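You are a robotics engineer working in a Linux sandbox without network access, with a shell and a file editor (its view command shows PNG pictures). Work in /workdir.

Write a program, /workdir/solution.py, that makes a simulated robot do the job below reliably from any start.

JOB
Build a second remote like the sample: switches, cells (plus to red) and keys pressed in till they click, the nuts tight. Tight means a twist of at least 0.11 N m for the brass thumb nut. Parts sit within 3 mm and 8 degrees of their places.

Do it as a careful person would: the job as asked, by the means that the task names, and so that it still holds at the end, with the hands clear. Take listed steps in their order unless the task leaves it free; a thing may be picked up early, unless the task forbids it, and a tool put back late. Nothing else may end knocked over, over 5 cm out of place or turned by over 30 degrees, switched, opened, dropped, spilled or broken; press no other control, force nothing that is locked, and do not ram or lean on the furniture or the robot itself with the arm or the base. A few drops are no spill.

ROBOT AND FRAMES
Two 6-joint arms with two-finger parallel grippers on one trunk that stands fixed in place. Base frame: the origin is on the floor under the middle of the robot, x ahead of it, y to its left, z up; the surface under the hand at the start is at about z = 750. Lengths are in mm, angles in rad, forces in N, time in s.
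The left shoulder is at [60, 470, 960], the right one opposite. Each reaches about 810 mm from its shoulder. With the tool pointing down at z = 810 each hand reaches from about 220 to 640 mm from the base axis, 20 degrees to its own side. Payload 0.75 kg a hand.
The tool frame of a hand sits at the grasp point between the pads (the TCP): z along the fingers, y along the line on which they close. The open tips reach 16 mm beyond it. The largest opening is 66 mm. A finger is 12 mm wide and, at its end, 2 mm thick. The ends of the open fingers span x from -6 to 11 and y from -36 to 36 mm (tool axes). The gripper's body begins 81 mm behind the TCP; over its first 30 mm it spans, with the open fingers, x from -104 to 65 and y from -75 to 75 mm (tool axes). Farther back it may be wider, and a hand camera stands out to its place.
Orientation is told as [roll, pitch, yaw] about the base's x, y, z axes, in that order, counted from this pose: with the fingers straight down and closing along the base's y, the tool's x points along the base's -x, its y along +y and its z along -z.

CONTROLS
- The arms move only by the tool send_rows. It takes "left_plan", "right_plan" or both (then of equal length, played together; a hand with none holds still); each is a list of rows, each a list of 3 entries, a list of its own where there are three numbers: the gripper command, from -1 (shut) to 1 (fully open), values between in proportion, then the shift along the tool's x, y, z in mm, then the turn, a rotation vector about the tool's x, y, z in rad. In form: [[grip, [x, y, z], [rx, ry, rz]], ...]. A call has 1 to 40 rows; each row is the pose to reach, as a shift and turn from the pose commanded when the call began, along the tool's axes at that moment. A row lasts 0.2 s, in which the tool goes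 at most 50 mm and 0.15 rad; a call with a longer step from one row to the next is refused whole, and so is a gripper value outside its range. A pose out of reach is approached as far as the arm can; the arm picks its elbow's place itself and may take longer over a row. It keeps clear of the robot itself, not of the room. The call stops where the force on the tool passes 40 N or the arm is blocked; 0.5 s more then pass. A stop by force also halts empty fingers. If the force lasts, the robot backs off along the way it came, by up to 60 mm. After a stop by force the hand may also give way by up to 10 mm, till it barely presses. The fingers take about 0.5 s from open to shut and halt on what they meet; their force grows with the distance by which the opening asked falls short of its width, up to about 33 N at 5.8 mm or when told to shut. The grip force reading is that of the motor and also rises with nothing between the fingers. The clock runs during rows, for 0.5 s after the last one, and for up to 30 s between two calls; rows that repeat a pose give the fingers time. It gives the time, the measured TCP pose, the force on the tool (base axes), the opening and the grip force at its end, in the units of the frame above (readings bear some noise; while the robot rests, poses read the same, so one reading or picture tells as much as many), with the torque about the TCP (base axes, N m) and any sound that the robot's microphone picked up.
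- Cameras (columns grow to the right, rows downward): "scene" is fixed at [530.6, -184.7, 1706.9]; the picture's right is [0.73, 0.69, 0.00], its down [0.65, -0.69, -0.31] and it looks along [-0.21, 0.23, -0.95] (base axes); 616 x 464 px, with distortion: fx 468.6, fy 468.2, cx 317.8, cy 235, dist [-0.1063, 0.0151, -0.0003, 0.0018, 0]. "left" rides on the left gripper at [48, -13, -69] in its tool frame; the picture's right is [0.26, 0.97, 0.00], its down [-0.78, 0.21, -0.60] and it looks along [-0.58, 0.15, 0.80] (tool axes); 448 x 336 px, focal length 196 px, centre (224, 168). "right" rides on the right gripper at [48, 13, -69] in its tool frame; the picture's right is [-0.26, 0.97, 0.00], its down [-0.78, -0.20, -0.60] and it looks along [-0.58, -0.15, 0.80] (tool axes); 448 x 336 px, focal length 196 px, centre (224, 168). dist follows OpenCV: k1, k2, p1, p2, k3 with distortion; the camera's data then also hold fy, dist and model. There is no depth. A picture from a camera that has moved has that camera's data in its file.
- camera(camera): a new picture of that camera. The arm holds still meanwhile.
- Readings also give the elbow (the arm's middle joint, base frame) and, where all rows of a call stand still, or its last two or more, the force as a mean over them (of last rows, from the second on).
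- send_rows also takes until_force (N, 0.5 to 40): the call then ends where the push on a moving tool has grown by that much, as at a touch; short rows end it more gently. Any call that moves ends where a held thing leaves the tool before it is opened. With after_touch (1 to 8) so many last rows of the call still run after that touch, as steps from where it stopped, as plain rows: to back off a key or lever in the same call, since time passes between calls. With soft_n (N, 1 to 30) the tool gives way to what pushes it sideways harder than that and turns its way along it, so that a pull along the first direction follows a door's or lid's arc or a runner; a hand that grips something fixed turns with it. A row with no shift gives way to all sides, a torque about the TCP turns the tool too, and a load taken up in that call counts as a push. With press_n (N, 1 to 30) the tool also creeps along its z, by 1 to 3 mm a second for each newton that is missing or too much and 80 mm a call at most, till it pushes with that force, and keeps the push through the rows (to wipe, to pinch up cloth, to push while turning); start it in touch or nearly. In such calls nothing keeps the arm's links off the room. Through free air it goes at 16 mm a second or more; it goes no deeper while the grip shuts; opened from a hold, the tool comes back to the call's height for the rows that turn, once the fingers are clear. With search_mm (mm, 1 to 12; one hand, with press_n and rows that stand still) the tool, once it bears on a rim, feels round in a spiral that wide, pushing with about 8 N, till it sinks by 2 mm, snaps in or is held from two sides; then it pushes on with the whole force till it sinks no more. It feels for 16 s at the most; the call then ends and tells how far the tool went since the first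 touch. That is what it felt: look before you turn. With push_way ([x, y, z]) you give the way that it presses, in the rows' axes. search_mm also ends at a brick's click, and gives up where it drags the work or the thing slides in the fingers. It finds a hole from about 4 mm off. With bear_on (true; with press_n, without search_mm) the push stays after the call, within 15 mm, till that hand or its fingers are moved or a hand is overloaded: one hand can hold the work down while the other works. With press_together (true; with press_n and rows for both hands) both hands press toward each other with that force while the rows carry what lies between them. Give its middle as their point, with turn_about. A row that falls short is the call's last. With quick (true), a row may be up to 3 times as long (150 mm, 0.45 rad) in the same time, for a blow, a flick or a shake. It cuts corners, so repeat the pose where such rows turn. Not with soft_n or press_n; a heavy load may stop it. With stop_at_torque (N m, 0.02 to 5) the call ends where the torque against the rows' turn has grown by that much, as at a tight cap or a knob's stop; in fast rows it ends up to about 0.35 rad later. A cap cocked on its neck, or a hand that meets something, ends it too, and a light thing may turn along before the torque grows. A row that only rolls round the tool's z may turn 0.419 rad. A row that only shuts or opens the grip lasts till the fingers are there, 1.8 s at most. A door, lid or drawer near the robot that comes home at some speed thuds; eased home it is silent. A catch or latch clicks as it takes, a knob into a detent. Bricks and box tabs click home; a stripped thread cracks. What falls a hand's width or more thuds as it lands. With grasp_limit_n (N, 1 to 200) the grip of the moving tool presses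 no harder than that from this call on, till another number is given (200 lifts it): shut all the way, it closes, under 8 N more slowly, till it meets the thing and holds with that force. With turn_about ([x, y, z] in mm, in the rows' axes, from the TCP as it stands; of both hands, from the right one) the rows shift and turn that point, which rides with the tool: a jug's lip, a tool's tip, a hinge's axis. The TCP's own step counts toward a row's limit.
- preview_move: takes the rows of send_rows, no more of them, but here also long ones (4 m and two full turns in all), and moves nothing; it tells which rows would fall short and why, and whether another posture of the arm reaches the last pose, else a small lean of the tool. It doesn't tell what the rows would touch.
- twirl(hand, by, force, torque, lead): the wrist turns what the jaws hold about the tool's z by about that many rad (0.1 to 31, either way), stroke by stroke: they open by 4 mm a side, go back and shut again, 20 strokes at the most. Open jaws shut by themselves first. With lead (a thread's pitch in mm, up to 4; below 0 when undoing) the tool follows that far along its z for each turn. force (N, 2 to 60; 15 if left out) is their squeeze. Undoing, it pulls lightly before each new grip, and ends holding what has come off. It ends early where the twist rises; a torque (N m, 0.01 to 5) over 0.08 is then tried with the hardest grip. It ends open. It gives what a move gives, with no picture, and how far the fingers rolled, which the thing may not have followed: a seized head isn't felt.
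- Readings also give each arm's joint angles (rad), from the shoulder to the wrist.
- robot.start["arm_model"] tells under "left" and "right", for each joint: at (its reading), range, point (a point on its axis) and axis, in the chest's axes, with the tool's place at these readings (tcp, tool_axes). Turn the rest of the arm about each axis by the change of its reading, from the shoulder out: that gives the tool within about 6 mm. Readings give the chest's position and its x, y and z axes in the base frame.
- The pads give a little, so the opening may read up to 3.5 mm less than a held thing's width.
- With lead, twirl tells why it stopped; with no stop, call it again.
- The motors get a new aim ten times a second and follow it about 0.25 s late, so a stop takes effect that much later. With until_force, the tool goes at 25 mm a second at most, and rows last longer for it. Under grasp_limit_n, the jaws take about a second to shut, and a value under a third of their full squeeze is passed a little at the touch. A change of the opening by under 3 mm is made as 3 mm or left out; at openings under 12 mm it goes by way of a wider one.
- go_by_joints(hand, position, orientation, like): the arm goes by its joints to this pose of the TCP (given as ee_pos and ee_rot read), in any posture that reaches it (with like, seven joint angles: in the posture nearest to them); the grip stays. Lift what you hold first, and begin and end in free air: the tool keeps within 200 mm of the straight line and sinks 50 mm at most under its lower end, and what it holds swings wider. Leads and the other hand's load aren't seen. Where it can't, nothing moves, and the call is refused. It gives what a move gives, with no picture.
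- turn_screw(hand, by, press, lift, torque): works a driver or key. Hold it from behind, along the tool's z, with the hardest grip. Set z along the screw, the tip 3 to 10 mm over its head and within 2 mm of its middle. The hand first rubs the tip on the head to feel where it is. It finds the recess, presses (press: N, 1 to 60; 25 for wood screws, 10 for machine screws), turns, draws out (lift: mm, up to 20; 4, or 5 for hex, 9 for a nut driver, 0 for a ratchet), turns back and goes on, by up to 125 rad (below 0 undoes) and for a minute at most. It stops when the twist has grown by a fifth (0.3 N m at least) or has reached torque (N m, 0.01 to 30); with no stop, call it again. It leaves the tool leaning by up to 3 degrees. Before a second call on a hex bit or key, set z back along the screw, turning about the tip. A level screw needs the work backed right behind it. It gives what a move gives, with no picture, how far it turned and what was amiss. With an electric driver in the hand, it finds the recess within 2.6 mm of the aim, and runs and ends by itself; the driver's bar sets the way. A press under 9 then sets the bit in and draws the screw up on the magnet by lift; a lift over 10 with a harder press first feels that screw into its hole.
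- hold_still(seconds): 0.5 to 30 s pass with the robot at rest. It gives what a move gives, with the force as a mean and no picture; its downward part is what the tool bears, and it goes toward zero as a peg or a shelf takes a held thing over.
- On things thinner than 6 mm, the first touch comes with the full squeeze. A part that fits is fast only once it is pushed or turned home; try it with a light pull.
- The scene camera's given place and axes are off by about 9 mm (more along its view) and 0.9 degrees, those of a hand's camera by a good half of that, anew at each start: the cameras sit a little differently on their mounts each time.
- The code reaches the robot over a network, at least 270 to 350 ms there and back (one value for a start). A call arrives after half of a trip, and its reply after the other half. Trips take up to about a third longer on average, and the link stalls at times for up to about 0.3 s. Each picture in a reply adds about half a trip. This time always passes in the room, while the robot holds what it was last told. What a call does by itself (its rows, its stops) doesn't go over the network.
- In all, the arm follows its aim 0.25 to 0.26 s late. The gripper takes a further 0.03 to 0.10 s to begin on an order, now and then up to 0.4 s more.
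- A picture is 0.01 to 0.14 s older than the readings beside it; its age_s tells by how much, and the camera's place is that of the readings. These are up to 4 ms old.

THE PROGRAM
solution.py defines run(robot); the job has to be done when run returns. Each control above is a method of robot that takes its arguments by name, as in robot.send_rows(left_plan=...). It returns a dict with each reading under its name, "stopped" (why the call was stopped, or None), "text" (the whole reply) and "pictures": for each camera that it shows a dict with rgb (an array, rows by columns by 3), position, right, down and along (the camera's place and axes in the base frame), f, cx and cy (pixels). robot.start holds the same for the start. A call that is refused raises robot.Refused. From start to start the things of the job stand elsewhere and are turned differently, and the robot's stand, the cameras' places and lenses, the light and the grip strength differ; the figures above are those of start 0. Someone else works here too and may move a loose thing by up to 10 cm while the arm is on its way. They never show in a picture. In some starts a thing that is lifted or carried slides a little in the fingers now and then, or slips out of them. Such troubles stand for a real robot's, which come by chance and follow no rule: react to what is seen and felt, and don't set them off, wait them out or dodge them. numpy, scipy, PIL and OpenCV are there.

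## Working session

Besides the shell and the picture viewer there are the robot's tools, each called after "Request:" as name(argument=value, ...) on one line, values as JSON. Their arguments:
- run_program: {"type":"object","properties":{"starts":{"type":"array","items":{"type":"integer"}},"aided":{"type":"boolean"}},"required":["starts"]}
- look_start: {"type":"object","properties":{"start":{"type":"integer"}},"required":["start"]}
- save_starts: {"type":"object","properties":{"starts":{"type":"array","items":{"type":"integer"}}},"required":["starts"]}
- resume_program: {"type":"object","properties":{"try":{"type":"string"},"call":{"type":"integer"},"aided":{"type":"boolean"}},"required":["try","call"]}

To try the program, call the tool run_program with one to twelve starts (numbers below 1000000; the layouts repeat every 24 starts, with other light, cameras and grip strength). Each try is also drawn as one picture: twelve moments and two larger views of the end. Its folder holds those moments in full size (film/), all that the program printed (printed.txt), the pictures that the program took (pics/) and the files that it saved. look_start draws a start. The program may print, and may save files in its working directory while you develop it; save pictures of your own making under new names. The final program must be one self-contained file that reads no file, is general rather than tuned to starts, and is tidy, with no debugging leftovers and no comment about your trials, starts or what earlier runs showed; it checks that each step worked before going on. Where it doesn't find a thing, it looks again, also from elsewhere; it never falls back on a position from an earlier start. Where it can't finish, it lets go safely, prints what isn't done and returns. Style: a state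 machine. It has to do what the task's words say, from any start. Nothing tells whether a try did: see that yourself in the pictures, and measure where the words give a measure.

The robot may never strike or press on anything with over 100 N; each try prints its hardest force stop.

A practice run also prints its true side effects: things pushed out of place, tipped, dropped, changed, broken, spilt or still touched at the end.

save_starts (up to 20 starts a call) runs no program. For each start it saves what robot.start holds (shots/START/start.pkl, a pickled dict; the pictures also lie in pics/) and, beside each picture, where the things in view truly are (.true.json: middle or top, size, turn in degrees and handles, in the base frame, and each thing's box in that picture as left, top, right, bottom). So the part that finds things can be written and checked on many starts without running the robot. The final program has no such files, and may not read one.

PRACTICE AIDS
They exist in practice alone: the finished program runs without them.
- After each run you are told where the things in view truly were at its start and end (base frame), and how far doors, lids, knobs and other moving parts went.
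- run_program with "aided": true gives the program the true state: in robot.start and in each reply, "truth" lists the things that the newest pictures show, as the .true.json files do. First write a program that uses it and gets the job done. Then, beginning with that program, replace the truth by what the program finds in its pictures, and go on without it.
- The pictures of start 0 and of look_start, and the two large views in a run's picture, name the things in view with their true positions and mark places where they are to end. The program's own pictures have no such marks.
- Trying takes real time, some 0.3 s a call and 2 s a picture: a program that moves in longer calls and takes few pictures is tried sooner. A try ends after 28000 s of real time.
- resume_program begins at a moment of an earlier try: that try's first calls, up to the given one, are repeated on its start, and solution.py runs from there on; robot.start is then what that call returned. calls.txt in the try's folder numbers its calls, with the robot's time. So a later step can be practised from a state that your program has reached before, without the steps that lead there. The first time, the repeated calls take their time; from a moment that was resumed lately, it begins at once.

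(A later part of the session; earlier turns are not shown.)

```bash
cd /workdir && cat src/10_base.py src/20_arm.py
```

```text
"""Builds a second remote like the sample.

Lengths are in mm, angles in rad and forces in N. Poses are 4 x 4 matrices in the frame of the
project board: the origin is the middle of its top, y runs along it and z points up. A step is a
small change of a pose: a shift, then a turn about the pose's own origin, both in board axes.
"""
import itertools
from collections import Counter

import cv2
import numpy as np
from scipy.linalg import block_diag
from scipy.spatial import ConvexHull
from scipy.spatial.transform import Rotation


# ---------------------------------------------------------------------------- geometry

X, Y, Z = np.eye(3)


class Setback(Exception):
    """A step did not work."""


def unit(vector):
    return vector / (np.linalg.norm(vector, axis=-1, keepdims=True) + 1e-12)


def spin(vector):
    """The rotation matrices of rotation vectors."""
    vector = np.array(vector, float)
    return Rotation.from_rotvec(vector.reshape(-1, 3)).as_matrix().reshape(vector.shape + (3,))


def spin_of(axes):
    return Rotation.from_matrix(axes).as_rotvec()


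def frame(position=(0, 0, 0), axes=np.eye(3)):
    position, axes = np.asarray(position, float), np.asarray(axes, float)
    pose = np.zeros(np.broadcast_shapes(position.shape[:-1], axes.shape[:-2]) + (4, 4))
    pose[..., :3, :3], pose[..., :3, 3], pose[..., 3, 3] = axes, position, 1
    return pose


def inverse(pose):
    axes = np.swapaxes(pose[..., :3, :3], -1, -2)
    return frame(-(axes @ pose[..., :3, 3:])[..., 0], axes)


def carry(pose, points):
    """Points given in the pose's own frame, seen from outside."""
    return np.asarray(points, float) @ np.swapaxes(pose[..., :3, :3], -1, -2) + pose[..., None, :3, 3]


def shifted(pose, shift):
    return frame(pose[..., :3, 3] + shift, pose[..., :3, :3])


def stepped(pose, step):
    return frame(pose[:3, 3] + step[:3], spin(step[3:]) @ pose[:3, :3])


def step_between(start, end):
    return np.r_[end[:3, 3] - start[:3, 3], spin_of(end[:3, :3] @ start[:3, :3].T)]


def spread(shift, turn):
    """The covariance of a step with these standard deviations."""
    return np.diag(np.r_[np.ones(3) * shift, np.ones(3) * turn] ** 2)


def box(x, y, z):
    return np.array(list(itertools.product(x, y, z)), float)


def drum(radius, low, high, sides=20):
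    """The corners of a round piece about the z axis."""
    angles = np.arange(sides) * 2 * np.pi / sides
    return np.array([(radius * np.cos(a), radius * np.sin(a), z) for z in (low, high) for a in angles])


def robust_solve(slopes, offsets, weights, prior, prior_step, scales):
    """The step that best explains the offsets (px), ignoring strays, and its covariance."""
    known = np.linalg.inv(prior)
    step = np.zeros(len(prior))
    for scale in scales:
        trust = weights / (1 + ((offsets - slopes @ step) / scale) ** 2) ** 2 / np.maximum(scale, .6) ** 2
        covariance = np.linalg.inv(slopes.T @ (slopes * trust[:, None]) + known)
        step = covariance @ (slopes.T @ (trust * offsets) + known @ prior_step)
    return step, covariance


# ---------------------------------------------------------------------------- the arms

POINT_DOWN = np.diag([-1., 1., -1.])
JOINT_LOW = np.array([-1.6, -1.2, .45, -2.0, .35, -2.9])
JOINT_HIGH = np.array([2.0, 1.17, 2.9, 2.0, 2.1, 2.9])
UPPER_ARM, FOREARM, HAND = np.array([59.55, 0, 300]), 300., 200.
TIP = np.array([4.8, 0, 16])                    # middle of the finger tips, in the tool frame
WIDEST = 66.
STIFFNESS = np.array([43, 265, 227, 100, 100, 30]) * 1000.     # of the joints, in N mm per rad


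def shoulder(side):
    return np.array([60., 470. * side, 960.])


def chain(side, joints):
    """The joints' points and axes and the tool's pose, in the base frame."""
    turns = spin(np.array([-side * Z, Y, Y, -side * Z, Y, -side * Z]) * joints[:, None])
    links = list(itertools.accumulate(turns, np.matmul))
    elbow = shoulder(side) + links[1] @ UPPER_ARM
    wrist = elbow + FOREARM * links[2][:, 2]
    points = np.array([shoulder(side)] * 2 + [elbow] + [wrist] * 3)
    axes = np.array([-side * Z, links[1][:, 1], links[2][:, 1],
                     -side * links[3][:, 2], links[4][:, 1], -side * links[5][:, 2]])
    return points, axes, frame(wrist + HAND * links[5][:, 2], links[5])


def jacobian(side, joints):
    points, axes, tool = chain(side, joints)
    return np.vstack([np.cross(axes, tool[:3, 3] - points).T, axes.T])


def joints_at(side, tool):
    """The joint angles for tool poses in the base frame; a stretched elbow where out of reach."""
    wrist = tool[..., :3, 3] - HAND * tool[..., :3, 2] - shoulder(side)
    upper, crook = np.linalg.norm(UPPER_ARM), np.arctan2(UPPER_ARM[0], UPPER_ARM[2])
    bend = np.arccos(np.clip(((wrist ** 2).sum(-1) - upper ** 2 - FOREARM ** 2) / (2 * upper * FOREARM), -1, 1))
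    heading = np.arctan2(wrist[..., 1], wrist[..., 0])
    lean = (np.arctan2(np.hypot(wrist[..., 0], wrist[..., 1]), wrist[..., 2]) - crook
            - np.arctan2(FOREARM * np.sin(bend), upper + FOREARM * np.cos(bend)))
    rest = spin(-(lean + bend + crook)[..., None] * Y) @ spin(-heading[..., None] * Z) @ tool[..., :3, :3]
    return np.stack([-side * heading, lean, bend + crook,
                     -side * np.arctan2(rest[..., 1, 2], rest[..., 0, 2]),
                     np.arccos(np.clip(rest[..., 2, 2], -1, 1)),
                     -side * np.arctan2(rest[..., 2, 1], -rest[..., 2, 0])], -1)


def friction_band(side, joints):
    """Where each joint rests from its command: the middle and half the width of that band."""
    lever = -jacobian(side, joints)[2] / 500
    middle = np.array([0, 26.2 * lever[1], 6.2, 15.9 * lever[3], 13.5 * lever[4], -1])
    half = np.array([3., 6.5 + 14.5 * lever[1], 7.5, 2., 4., 2.5])
    return middle / 1000, half / 1000


class Calibration:
    """A Kalman filter for where the tool truly is on the board, given the joints as read.

    Its state: the board's place and turn in the base frame (4), each joint's offset, sag and
    gain (18), and a remainder that holds only near the posture of the last picture (6).
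    """
    REMAINDER = spread(.7, .003)

    def __init__(self, side, board, doubt):
        self.side = side
        self.state = np.r_[board, np.zeros(24)]
        joint_doubt = np.r_[[.02] * 3, [.05] * 3, [.01] * 6, [.005] * 6]
        self.covariance = np.diag(np.r_[doubt, joint_doubt, np.sqrt(np.diag(self.REMAINDER))] ** 2)
        self.posture = np.full(6, 9.)

    @property
    def board(self):
        return frame(self.state[:3], spin(self.state[3] * Z))

    def terms(self, joints):
        points, axes, tool = chain(self.side, joints)
        lever = np.cross(axes, points - tool[:3, 3] + 110 * tool[:3, 2])[:, 2] / 300
        return np.hstack([np.eye(6), np.diag(lever), np.diag(joints - [.7, 0, 1.7, 0, 1.2, 0])])

    def nearness(self, joints):
        return np.exp(-((joints - self.posture) ** 2).sum() / .3)

    def tool(self, joints):
        true_joints = joints + self.terms(joints) @ self.state[4:22]
        pose = inverse(self.board) @ chain(self.side, true_joints)[2]
        return stepped(pose, self.nearness(joints) * self.state[22:])

    def rough_joints(self, tool):
        return joints_at(self.side, self.board @ tool) - self.state[4:10]

    def joints(self, tool):
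        aim = joints = self.rough_joints(tool)
        for _ in range(3):
            miss = aim - self.rough_joints(self.tool(joints))
            joints = joints + (miss + np.pi) % (2 * np.pi) - np.pi
        return joints

    def expect(self, joints):
        """The tool's pose and its covariance, before a picture is taken."""
        near = self.nearness(joints)
        fade = np.r_[np.ones(22), np.full(6, near)]
        self.state *= fade
        self.covariance *= np.outer(fade, fade)
        self.covariance[22:, 22:] += (1 - near ** 2) * self.REMAINDER + spread(.2, .001)
        self.posture = joints
        tool = self.tool(joints)
        to_board = np.kron(np.eye(2), self.board[:3, :3].T)
        self.slopes = np.c_[-to_board[:, :3], -np.r_[np.cross(Z, tool[:3, 3]), Z],
                            to_board @ jacobian(self.side, joints) @ self.terms(joints), np.eye(6)]
        return tool, self.slopes @ self.covariance @ self.slopes.T

    def learn(self, step, covariance):
        """Takes in what the picture made of the expected pose."""
        expected = self.slopes @ self.covariance @ self.slopes.T
        gain = self.covariance @ self.slopes.T @ np.linalg.inv(expected)
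        self.state += gain @ step
        self.covariance -= gain @ (expected - covariance) @ gain.T


class Arm:
    """Moves one arm, allowing for the sag and the friction of its joints."""

    def __init__(self, robot, name):
        self.robot, self.name = robot, name
        self.side = 1 if name == "left" else -1
        self.calibration = None
        self.grip = WIDEST
        self.heard = ""
        self.load = np.zeros((0, 3))            # the corners of the part that it holds, in the tool frame
        self.take_in(robot.start)
        self.reset_command()
        along = unit(np.array([-.577, .153 * self.side, .802]))
        down = unit(np.cross(along, [.258 * self.side, .966, 0]))
        self.mount = frame([47.8, -12.7 * self.side, -69.6], np.c_[np.cross(down, along), down, along])

    def take_in(self, reply):
        self.reply = reply
        self.heard += str(reply.get("heard", ""))
        axes = Rotation.from_euler("xyz", reply[self.name + "_ee_rot"]).as_matrix() @ POINT_DOWN
        self.joints = joints_at(self.side, frame(reply[self.name + "_ee_pos"], axes))
        self.opening = reply[self.name + "_grip_width"]
        self.force = np.array(reply.get(self.name + "_mean force", reply[self.name + "_ft_force"]))
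        self.twist = -axes[:, 2] @ reply[self.name + "_ft_torque"]      # N m against a turn about the tool's z

    @property
    def tool(self):
        return self.calibration.tool(self.joints)

    def send(self, commands, grips=None, **options):
        """Plays joint commands, one a row, with more rows put in where a step is too long."""
        poses, openings = [], []
        for joints, grip in zip(commands, np.broadcast_to(self.grip if grips is None else grips, len(commands))):
            last = poses[-1] if poses else self.command
            step = step_between(last, chain(self.side, joints)[2])
            only_rolls = np.linalg.norm(np.r_[step[:3], np.cross(step[3:], last[:3, 2])]) < 1e-6
            count = 1 + int(max(np.linalg.norm(step[:3]) / 49, np.linalg.norm(step[3:]) / (.41 if only_rolls else .148)))
            poses += [stepped(last, step * (k + 1) / count) for k in range(count)]
            openings += [grip] * count
        for first in range(0, len(poses), 40):
            relative = inverse(self.command) @ np.array(poses[first:first + 40])
            rows = [[float(2 * grip / WIDEST - 1), pose[:3, 3].tolist(), spin_of(pose[:3, :3]).tolist()]
                    for pose, grip in zip(relative, openings[first:])]
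            self.take_in(self.robot.send_rows(**{self.name + "_plan": rows}, **options))
            self.command, self.grip = poses[first + len(rows) - 1], openings[first + len(rows) - 1]
            if self.reply["stopped"]:
                self.reset_command()
                if "now the measured one" in self.reply["stopped"]:
                    self.command = chain(self.side, self.joints)[2]
                raise Setback(f"the {self.name} arm was {self.reply['stopped']}")
            if "out of reach" in self.reply["text"]:
                self.reset_command()

    def reset_command(self, share=1.):
        """Shifts the pose believed to be commanded toward the one that the joints' rest points to."""
        resting = chain(self.side, self.joints - friction_band(self.side, self.joints)[0])[2]
        self.command = resting if share == 1 else stepped(self.command, share * step_between(self.command, resting))
        self.trust = 1 if share == 1 else self.trust + 1

    def follow(self, path, grip=None):
        """Draws the joints along a path through free air."""
        self.send(self.leading(path), grip)
        self.reset_command(max(1 / (self.trust + .5), .25))

    def leading(self, path):
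        """The commands that draw the joints along a path and then leave them at rest there."""
        commands, lead = [], np.zeros(6)
        for before, joints in zip([self.joints] + list(path), path):
            middle, half = friction_band(self.side, joints)
            lead = np.clip(lead + (joints - before) / .0015, -1, 1)
            commands.append(joints - middle + lead * half)
        return commands + [commands[-1]] * 2 + [path[-1] - middle]

    def line(self, start, goal, pace):
        step = step_between(start, goal)
        count = 1 + int(max(np.linalg.norm(step[:3]) / pace, np.linalg.norm(step[3:]) / .1))
        return [self.calibration.joints(stepped(start, step * (k + 1) / count)) for k in range(count)]

    def move(self, goal, pace=10., grip=None):
        """Goes straight to a pose, pace mm a row."""
        self.follow(self.line(self.tool, goal, pace), grip)

    def miss(self, goal):
        """How far the load, or else the finger tips, are along each axis from where they would be at the goal."""
        points = self.load if len(self.load) else [TIP]
        return np.abs(carry(goal, points) - carry(self.tool, points)).max(0)

    def settle(self, goal, tolerance=(.5, .5, 1.), tries=4):
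        for _ in range(tries):
            if (self.miss(goal) < tolerance).all():
                break
            self.move(goal)

    def set_grip(self, opening, rows=1, **options):
        self.send([joints_at(self.side, self.command)] * rows, opening, **options)

    def lower(self, goal, pace=2.):
        """Goes straight to a pose; what is in the way is pressed lightly, as the joints are soft."""
        self.send(self.leading(self.line(self.tool, goal, pace))[:-1])

    def tip_slopes(self):
        """The finger tips' step for a turn of each joint."""
        slopes = np.kron(np.eye(2), self.calibration.board[:3, :3].T) @ jacobian(self.side, self.joints)
        slopes[:3] += np.cross(slopes[3:].T, self.tool[:3, :3] @ TIP).T
        return slopes

    def pressing(self, force):
        """The command with which the tips press straight down where they are."""
        middle, half = friction_band(self.side, self.joints)
        levers = -self.tip_slopes()[2]
        return self.joints - middle + levers * force / STIFFNESS + .7 * half * np.clip(levers * force / 300, -1, 1)

    def press(self, force, aside=(0, 0)):
        self.send([self.pressing(force) + np.linalg.solve(self.tip_slopes(), np.r_[aside, 0, 0, 0, 0])] * 2)

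    def relax(self):
        """Takes all push off the joints."""
        self.send([self.pressing(0)])

    def roll(self, turn, pace):
        """Turns the wrist alone, clockwise as seen from behind, pace rad a row at the most."""
        turns = np.linspace(0, turn, 2 + int(abs(turn) / pace))[1:]
        self.send(joints_at(self.side, self.command) - np.outer(turns, self.side * np.eye(6)[5]))
```

```bash
cd /workdir && cat src/30_view.py src/40_board.py
```

```text
# ---------------------------------------------------------------------------- pictures

# A finger is made of two convex pieces; y counts outward from half the opening.
FINGER = [np.array([(10.8, 0, 16), (-1.2, 0, 16), (8.8, 2.2, 16), (-1.2, 2.2, 16), (20.3, 5.5, -38.7),
                    (20.3, 24.6, -38.7), (-25, 7, -54), (-25, 26, -54)]),
          np.array([(x, y, z) for x, z in [(20.3, -38.7), (25.3, -44), (27.7, -48.5), (27.2, -52), (25, -55.3),
                                           (19.5, -64), (-25, -54), (-25, -81)] for y in (1.6 - .1 * z, 28)])]
# The straight stretches of its outline: from, to, and a point inside the finger.
FINGER_EDGES = np.array([[(8.9, 3.0, 14), (14.8, 14.5, -14), (5, 3, 0)],
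                         [(8.4, 0, 16.1), (1.2, 0, 16), (5, 3, 0)],
                         [(-2.2, .3, 13), (-18, 4.8, -32), (5, 3, 0)]])


def on_finger(points, side, opening):
    return (points + Y * opening / 2) * [1, side, 1]


def blurred(image, width):
    return cv2.GaussianBlur(image, (0, 0), width)


def specks(image):
    return blurred(image, .9) - blurred(image, 3.)


def picture_pose(picture):
    axes = np.c_[picture["right"], picture["down"], picture["along"]]
    return frame(picture["position"], Rotation.from_matrix(axes).as_matrix())


class View:
    """A picture, with the pose of its camera."""

    def __init__(self, picture, pose):
        self.rgb = picture["rgb"].astype(np.float32)
        self.focal = np.array([picture["f"], picture.get("fy", picture["f"])])
        self.centre = np.array([picture["cx"], picture["cy"]])
        self.lens = picture.get("dist")
        self.pose = pose
        self.free = np.ones(self.rgb.shape[:2], np.uint8)
        self.white = np.full(3, np.percentile(self.rgb, 85), np.float32)
        self.layers = {}

    @property
    def position(self):
        return self.pose[:3, 3]

    def project(self, points):
        local = (points - self.position) @ self.pose[:3, :3]
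        flat = local[..., :2] / np.maximum(local[..., 2:], 1.)
        if self.lens is not None:
            square = np.minimum((flat ** 2).sum(-1, keepdims=True), 1.5)
            flat = flat * (1 + self.lens[0] * square + self.lens[1] * square ** 2)
        return flat * self.focal + self.centre

    def ground(self, pixels, height):
        """Where the rays through these pixels meet a level plane."""
        rays = np.c_[(pixels - self.centre) / self.focal, np.ones(len(pixels))] @ self.pose[:3, :3].T
        return self.position + rays * (height - self.position[2]) / np.minimum(rays[:, 2:], -1e-3)

    def slopes(self, points, normals, pivot):
        """By how many px the points move along their normals for a step about the pivot."""
        local = (points - self.position) @ self.pose[:3, :3]
        across = np.c_[normals, -(normals * local[:, :2]).sum(1) / local[:, 2]] / local[:, 2:]
        shift = self.focal[0] * across @ self.pose[:3, :3].T
        return np.c_[shift, np.cross(points - pivot, shift)]

    def sample(self, image, pixels, border=cv2.BORDER_REPLICATE):
        if not pixels.size:
            return np.zeros(pixels.shape[:-1] + image.shape[2:], image.dtype)
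        flat = np.clip(pixels.reshape(-1, 2) - .5, -9, 9999).astype(np.float32)
        rows = np.resize(flat, (len(flat) // 1024 + 1, min(1024, len(flat)), 2))
        values = cv2.remap(image, rows, None, cv2.INTER_LINEAR, borderMode=border)
        return values.reshape((-1,) + image.shape[2:])[:len(flat)].reshape(pixels.shape[:-1] + image.shape[2:])

    def shows(self, pixels):
        return self.sample(self.free, pixels, cv2.BORDER_CONSTANT) > 0

    def cover(self, corners, margin=3):
        """Marks the pixels behind a convex piece as hidden."""
        hull = np.int32(cv2.convexHull(np.float32(np.clip(self.project(corners), -4000, 4000))))
        cv2.fillConvexPoly(self.free, hull, 0)
        cv2.polylines(self.free, [hull], True, 0, 2 * margin)

    def layer(self, name):
        """A picture in which things of one kind stand out; a clear edge is a step of about 1."""
        if name not in self.layers:
            red, green, blue = np.moveaxis(self.rgb / self.white, -1, 0)
            grey = (red + green + blue) / 3
            self.layers[name] = {
                "light": lambda: 1.5 * np.minimum(blue, 1.1),
                "shade": lambda: np.log(grey + .05),
                "dark": lambda: -1.8 * np.sqrt(grey + .01),
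                "pale green": lambda: 4 * (green - blue) / (grey + .2),
                "not green": lambda: 4 * (blue - green) / (grey + .2),
                "green": lambda: 2.5 * (green - red) / (grey + .3),
                "red": lambda: 1.5 * (red - green) / (grey + .3),
                "blue": lambda: 3 * (blue - green) / (grey + .3),
                "yellow": lambda: 1.5 * (red - blue) / (grey + .3),
                "rivet": lambda: 4 * specks(self.layer("shade")) * np.clip(5 * (.7 - blurred(grey, 3)), 0, 1),
                "button": lambda: 6 * specks(self.layer("red")),
                "bore": lambda: (5 * (blurred(self.layer("shade"), 4) - blurred(self.layer("shade"), 2))
                                 * np.clip(6 * blurred(self.layer("yellow"), 4) - 2.5, 0, 1)),
            }[name]()
        return self.layers[name]

    def gradient(self, name, blur):
        """The layer's slopes as step heights, with none along the board's rim and the fingers."""
        if (name, blur) not in self.layers:
            image = blurred(self.layer(name), blur) * np.float32(2.5 * np.hypot(blur, .9))
            keep = cv2.erode(self.free, np.ones((3, 3)))
            if name == "dark":
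                keep = keep & ~self.rim(int(2 * blur + 3))
            self.layers[name, blur] = np.dstack(np.gradient(image)[::-1]) * keep[..., None]
        return self.layers[name, blur]

    def rim(self, width):
        """The pixels on the board's rim."""
        drawn = np.zeros_like(self.free)
        for side in np.split(RIM_POINTS, np.flatnonzero(np.diff(RIM_NORMALS, axis=0).any(1)) + 1):
            ahead = side[(side - self.position) @ self.pose[:3, 2] > 30]
            cv2.polylines(drawn, [np.int32(8 * self.project(ahead) - 4)], False, 1, width, shift=3)
        return drawn

    def profiles(self, layer, pixels, normals, reach, length=1.5):
        """The layer across edges, in half-pixel steps to 4 px beyond the reach."""
        across = np.arange(-2 * reach - 8, 2 * reach + 9) / 2
        along = np.multiply.outer(np.ones(len(pixels)) * length, [-1, -.5, 0, .5, 1])
        tangents = normals[:, ::-1] * [1, -1]
        places = (pixels[:, None, None] + across[:, None] * normals[:, None, None]
                  + along[:, :, None, None] * tangents[:, None, None])
        values = self.sample(self.layer(layer), places).mean(1)
        values = cv2.GaussianBlur(values, (5, 1), .8) if len(values) else values
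        return lambda shift: values[:, 8 + shift:values.shape[1] - 8 + shift]

    def peaks(self, response, pixels, normals, reach):
        """The offset (px) and the height of the best peak of each response within its reach."""
        middle = response.shape[1] // 2
        across = (np.arange(response.shape[1]) - middle) / 2
        score = response * np.exp(-.5 * (across / np.reshape(reach, (-1, 1))) ** 2)
        crest = (response[:, 1:-1] >= response[:, :-2]) & (response[:, 1:-1] > response[:, 2:])
        crest &= np.abs(across[1:-1]) <= np.reshape(reach, (-1, 1))
        best, rows = np.argmax(score[:, 1:-1] * crest, 1), np.arange(len(response))
        before, top, after = (response[rows, best + k] for k in range(3))
        offsets = across[best + 1] + np.clip((after - before) / (4 * (2 * top - before - after) + 1e-9), -.25, .25)
        return offsets, top * crest[rows, best] * self.shows(pixels + offsets[:, None] * normals)

    def normals(self, points, tangents, outward):
        """The pixels of points on edges, the edges' normals there and their px per mm outward."""
        pixels = self.project(points)
        normals = unit(self.project(points + tangents) - pixels)[:, ::-1] * [1, -1]
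        scale = ((self.project(points + outward) - pixels) * normals).sum(1)
        return pixels, normals * np.sign(scale)[:, None], np.abs(scale)

    def outline(self, corners, spacing=3.):
        """Points along the outline of a convex piece, and the outward normals in the picture."""
        pixels = self.project(corners)
        order = cv2.convexHull(np.float32(pixels), returnPoints=False)[:, 0]
        sides = pixels[np.roll(order, -1)] - pixels[order]
        lengths = np.minimum(np.linalg.norm(sides, axis=1), 900)
        ends = np.cumsum(lengths)
        marks = np.arange(spacing / 2, ends[-1], spacing)
        side = np.searchsorted(ends, marks)
        share = 1 - (ends[side] - marks) / lengths[side]
        points = corners[order][side] + share[:, None] * (corners[np.roll(order, -1)] - corners[order])[side]
        return points, unit(sides)[side][:, ::-1] * [1, -1]


def fit_mount(mount, shots):
    """The camera's pose on the hand, from the fingers' outlines in pictures with their openings."""
    shares = np.linspace(0, 1, 14)[:, None, None]
    best_count, best_mount = 0, mount
    for first in [(0, 0, 0), (6, 0, 0), (-6, 0, 0), (0, 6, 0), (0, -6, 0), (0, 0, 6), (0, 0, -6)]:
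        pose = shifted(mount, first)
        for reach in (24, 12, 6, 3, 2):
            found = []
            for (view, opening), side in itertools.product(shots, (-1, 1)):
                start, end, core = np.moveaxis(on_finger(FINGER_EDGES, side, opening), 1, 0)
                points = (start + shares * (end - start)).reshape(-1, 3)
                tangents, inward = np.tile(unit(end - start), (14, 1)), np.tile(core, (14, 1)) - points
                view.pose = pose
                pixels, normals, _ = view.normals(points, tangents, -unit(inward))
                at = view.profiles("light", pixels, normals, reach)
                response = (at(2) - at(-2)) * (at(-6) < .6) * (np.abs(at(7) - at(5)) < .12)
                offsets, heights = view.peaks(response, pixels, normals, reach)
                found.append(np.c_[-view.slopes(points, normals, pose[:3, 3]), offsets, heights][heights > .2])
            found = np.vstack(found)
            weights = np.minimum(found[:, 7], .6) / len(shots)
            step, _ = robust_solve(found[:, :6], found[:, 6], weights, spread(5, .01), step_between(pose, mount),
                                   np.geomspace(reach, max(.4, reach / 5), 6))
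            pose = stepped(pose, step)
        count = (np.abs(found[:, 6] - found[:, :6] @ step) < .5).sum()
        if count > best_count:
            best_count, best_mount = count, pose
    if best_count < 30 * len(shots):
        raise Setback("the fingers' outlines are not clear")
    return best_mount


# ---------------------------------------------------------------------------- the board and the case

BOARD = np.array([105.5, 420.])                 # half the board's width and length
SHEET = np.array([104.2, 418.7])                # the same for the light sheet on it
TABLE = -9.                                     # the table's top
GRID_X = -83.8 + 19.72 * np.arange(10)
GRID_Y = np.array([-397.9, -378.3, -358.8, -338.7, -319.1, -298.5, -278.7, -259.1, -238.9, -219.4, -199.6,
                   -179.0, -159.4, -139.3, -119.8, -100.1, -79.4, -59.7, -40.0, -20.1, -.4, 20.3, 40.0, 59.5,
                   79.6, 99.3, 119.8, 139.8, 159.4, 179.4, 198.9, 218.6, 239.5, 259.2, 278.9, 298.6, 318.3,
                   339.3, 358.9, 378.3, 398.2])


def with_normals(*groups):
    return (np.vstack([points for points, _ in groups]),
            np.vstack([np.tile(normal, (len(points), 1)) for points, normal in groups]))


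GRID_POINTS, GRID_NORMALS = with_normals((box(GRID_X, np.arange(-395, 400, 10), [0]), X),
                                         (box(np.arange(-90, 100, 10), GRID_Y, [0]), Y))
RIM_POINTS, RIM_NORMALS = with_normals(
    *[(box([side * SHEET[0]], np.linspace(-416, 416, 140), [0]), side * X) for side in (-1, 1)],
    *[(box(np.linspace(-102, 102, 52), [side * SHEET[1]], [0]), side * Y) for side in (-1, 1)])

# The case, in its own frame: the cell holders lie on its -x side, with their red ends toward -y.
CASE_BASE = box((-55, 55), (-91.9, 91.9), (3.4, 8))
CASE_LABELS = [(box((-45, -33), (y - 2, y + 2), [23.3]), colour)
               for y, colour in [(62.6, "blue"), (5.25, "red"), (-5.25, "blue"), (-62.6, "red")]]
CASE_WALLS = [box((x - 1.85, x + 1.85), (y - 23, y + 23), (12.8, 15.4)) for x in (-48, -30) for y in (-34, 34)]
HOLDER_X, HOLDER_Y = -39., (34., -34.)
PLATE_X, POST_Y = 16., (77., -77.)
SOCKET_X, SOCKET_Y = (32.75, -.75), (51., 17., -17., -51.)
CASE_FLOOR, SOCKET_RIM, POST_TOP, STUD_TOP = 9.5, 15.4, 28.5, 44.5


class Case:
    """Where a case stands, and the covariance of its x, y and turn."""

    def __init__(self, pose):
        self.pose, self.first_pose, self.doubt = pose, pose, np.zeros((3, 3))
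        self.lost = False                       # whether a picture has shown that it stands there no more
        self.unsettle(1)

    def unsettle(self, shift):
        """Allows for its having been pushed about that far."""
        self.doubt = self.doubt + np.diag([shift, shift, shift / 100]) ** 2

    def swing(self, pivot, turn):
        """Allows for its having been turned about a place, by about that angle."""
        step = turn * np.r_[np.cross(Z, self.pose[:3, 3] - pivot)[:2], 1]
        self.pose, self.doubt = level_stepped(self.pose, step), self.doubt + np.outer(step, step)


def hues(colours):
    """For white-balanced colours: red less green and green less blue, as shares of the brightest."""
    return -np.diff(colours, axis=-1) / (colours.max(-1, keepdims=True) + .02)


def is_colour(colours, name):
    known = {"grey": (0, 0), "wood": (.08, .17), "pale green": (-.14, .2), "orange": (.3, .17), "brass": (.27, .52),
             "blue": (-.16, -.47), "red": (.6, .03), "green": (-.48, .38)}
    nearest = np.linalg.norm(hues(colours)[..., None, :] - np.array(list(known.values())), axis=-1).argmin(-1)
    dark = (colours.max(-1) < .55) & (nearest <= 2) | (colours.max(-1) < .25)
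    return dark if name == "black" else (nearest == list(known).index(name)) & ~dark


def colour_share(views, points, colour):
    """How much of what the views show at these points has this colour."""
    shown = [view.sample(view.rgb / view.white, pixels)[view.shows(pixels)]
             for view in views for pixels in [view.project(points)]]
    return is_colour(np.vstack(shown), colour).mean() if sum(map(len, shown)) else 0.


def label_share(views, case, farthest=330):
    """How much of a case's labels the views show in their colours; not a number if they cannot tell."""
    shown = []
    for view, (label, colour) in itertools.product(views, CASE_LABELS):
        points = carry(case, label.mean(0) + box((-4, 4), (-1, 0, 1), [0]))
        way, pixels = view.position - points[0], view.project(points)
        if np.linalg.norm(way) < min(farthest, 1.8 * way[2]):
            shown += list(view.sample(view.layer(colour), pixels)[view.shows(pixels)] > .3)
    return np.mean(shown) if len(shown) >= 12 else np.nan


def oblong_pattern(half, cell):
    """Weights that favour a filled oblong with nothing like it round about."""
    inner = np.full(np.int32(half * 2 / cell) - 8, .15, np.float32)
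    return np.pad(np.pad(inner, 4, constant_values=1), 4, constant_values=-1.3)


def locate_board(picture):
    """The board's middle and turn in the base frame, from the scene camera."""
    view = View(picture, picture_pose(picture))
    red, green, blue = np.moveaxis(view.rgb + 10, -1, 0)
    pale = np.clip(blue / np.percentile(blue, 97), 0, 1) * np.clip(blue / red, 0, 1) ** 2
    cell, height, best = 4., 750 - TABLE, (-np.inf, None)
    across, along = np.meshgrid(np.arange(-450, 450, cell), np.arange(-900, 900, cell), indexing="ij")
    pattern = oblong_pattern(BOARD, cell)
    for turn in np.radians(np.arange(-20, 21)):
        board = frame([400, 120, height], spin(turn * Z))
        pixels = view.project(carry(board, np.stack([across, along, 0 * along], -1)))
        level = (view.sample(pale, pixels) - .45) * view.shows(pixels)
        _, score, _, (column, row) = cv2.minMaxLoc(cv2.filter2D(np.clip(level, -.2, .2), -1, pattern))
        if score > best[0]:
            middle = carry(board, [[across[row, column], along[row, column], 0]])[0]
            best = score, np.r_[middle, turn]
    if best[0] < 250:
        raise Setback("the scene camera does not show the board")
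    return best[1]


def balance(view):
    """Takes the board's colour in this picture for white."""
    pixels = view.project(GRID_POINTS)
    colours = view.sample(view.rgb, pixels[view.shows(pixels)])
    colours = colours[(colours[:, 2] > .8 * colours[:, :2].max(1)) & (colours[:, 2] > 70)]
    if len(colours) > 20:
        view.white = np.median(colours[colours[:, 2] >= np.percentile(colours[:, 2], 40)], 0)
        view.layers.clear()
    return len(colours) > 20


def board_marks(view, pivot, doubt):
    """Rows of slopes, offset and weight for the grid lines and the rim that a picture shows."""
    rows = []
    for points, outward, is_grid in ((GRID_POINTS, GRID_NORMALS, True), (RIM_POINTS, RIM_NORMALS, False)):
        seen = view.shows(view.project(points)) & ((points - view.position) @ view.pose[:3, 2] > 30)
        points, outward = points[seen], outward[seen]
        pixels, normals, scale = view.normals(points, np.cross(outward, Z), outward)
        slopes = -view.slopes(points, normals, pivot)
        reach = np.clip(3 * np.sqrt((slopes @ doubt * slopes).sum(1)), 2, 60)
        use = (scale > .45) & (reach < 9 * scale) if is_grid else scale > .25
        if not use.any():
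            continue
        points, pixels, normals, slopes, reach = (a[use] for a in (points, pixels, normals, slopes, reach))
        length = 3 * np.linalg.norm(view.project(points + np.cross(outward[use], Z)) - pixels, axis=1)
        at = view.profiles("shade" if is_grid else "light", pixels, normals, int(reach.max() + 1), length)
        if is_grid:
            dip = (at(-5) + at(5)) / 2 - at(0)
            response = dip / .02 * (np.abs(at(-5) - at(5)) < .05) * (at(0) > -.7) * (dip < .15)
        else:
            tint = view.profiles("yellow", pixels, normals, int(reach.max() + 1), length)(-7)
            response = (at(-2) - at(2)) / .35 * (at(-7) > .75) * (at(7) < .65 * at(-7)) * (np.abs(tint) < .12)
        offsets, heights = view.peaks(response, pixels, normals, reach)
        rows.append(np.c_[slopes, offsets, np.minimum(heights, 1.5) * (.5 if is_grid else .25)][heights > .3])
    return np.vstack(rows + [np.zeros((0, 8))])


def case_marks(view, case, pivot, margin):
    """The same for the case's outline, labels and holder walls, with the slopes for its own step."""
    rows = []
    pieces = [(CASE_BASE, "pale green", 3.)] + [(*label, 1.5) for label in CASE_LABELS]
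    for corners, layer, spacing in pieces + [(wall, "not green", 4.) for wall in CASE_WALLS]:
        corners = carry(case, corners)
        if ((corners - view.position) @ view.pose[:3, 2]).min() < 15:
            continue
        points, normals = view.outline(corners, spacing)
        pixels = view.project(points)
        use = view.shows(pixels) & (np.linalg.norm(points - view.position, axis=1) < 320)
        points, pixels, normals = points[use], pixels[use], normals[use]
        reach = np.clip(margin * view.focal[0] / ((points - view.position) @ view.pose[:3, 2]), 2, 36)
        at = view.profiles(layer, pixels, normals, int(reach.max(initial=0) + 1))
        offsets, heights = view.peaks(at(-2) - at(2), pixels, normals, reach)
        rows.append(np.c_[-view.slopes(points, normals, pivot), view.slopes(points, normals, case[:3, 3])[:, [0, 1, 5]],
                          offsets, .5 * np.minimum(heights, .6)][heights > .2])
    return np.vstack(rows + [np.zeros((0, 11))])


def place_camera(view, mount, tool, doubt, case, first):
    """Fits the tool's pose, and the case's place with it, to a picture.

    Returns the step from the expected tool pose and that of the case (x, y, turn) as one
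    vector, its covariance, and how many marks agree on the board and on the case.
    """
    prior = block_diag(doubt, case.doubt if case else np.eye(3))
    total, covariance, agreeing = np.r_[first, 0, 0, 0], prior, (0, 0)
    for _ in range(8):
        pose = stepped(tool, total[:6])
        view.pose = pose @ mount
        rows = np.insert(board_marks(view, pose[:3, 3], covariance[:6, :6]), [6] * 3, 0, 1)
        if case:
            margin = 2 * np.sqrt(np.diag(covariance)[[0, 1, 6, 7]].sum())
            rows = np.vstack([rows, case_marks(view, level_stepped(case.pose, total[6:]), pose[:3, 3], margin)])
        if len(rows) < 12:
            break
        widest = max(1.5 * np.percentile(np.abs(rows[:, 9]), 85), 1.)
        step, fitted = robust_solve(rows[:, :9], rows[:, 9], rows[:, 10], prior, -total,
                                    np.geomspace(widest, max(.4, widest / 8), 6))
        total = total + step
        fits, on_case = np.abs(rows[:, 9] - rows[:, :9] @ step) < .6, rows[:, 6:9].any(1)
        agreeing = (fits & ~on_case).sum(), (fits & on_case).sum()
        settled = np.abs(rows[:, :9] @ step).max() < .4
        covariance = 4 * fitted + (0 if settled else .12) * covariance
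        if settled:
            break
    view.pose = stepped(tool, total[:6]) @ mount
    return total, np.linalg.inv(np.linalg.inv(covariance) + np.linalg.inv(prior)), agreeing


def level_stepped(pose, step):
    return stepped(pose, np.r_[step[:2], 0, 0, 0, step[2]])
```

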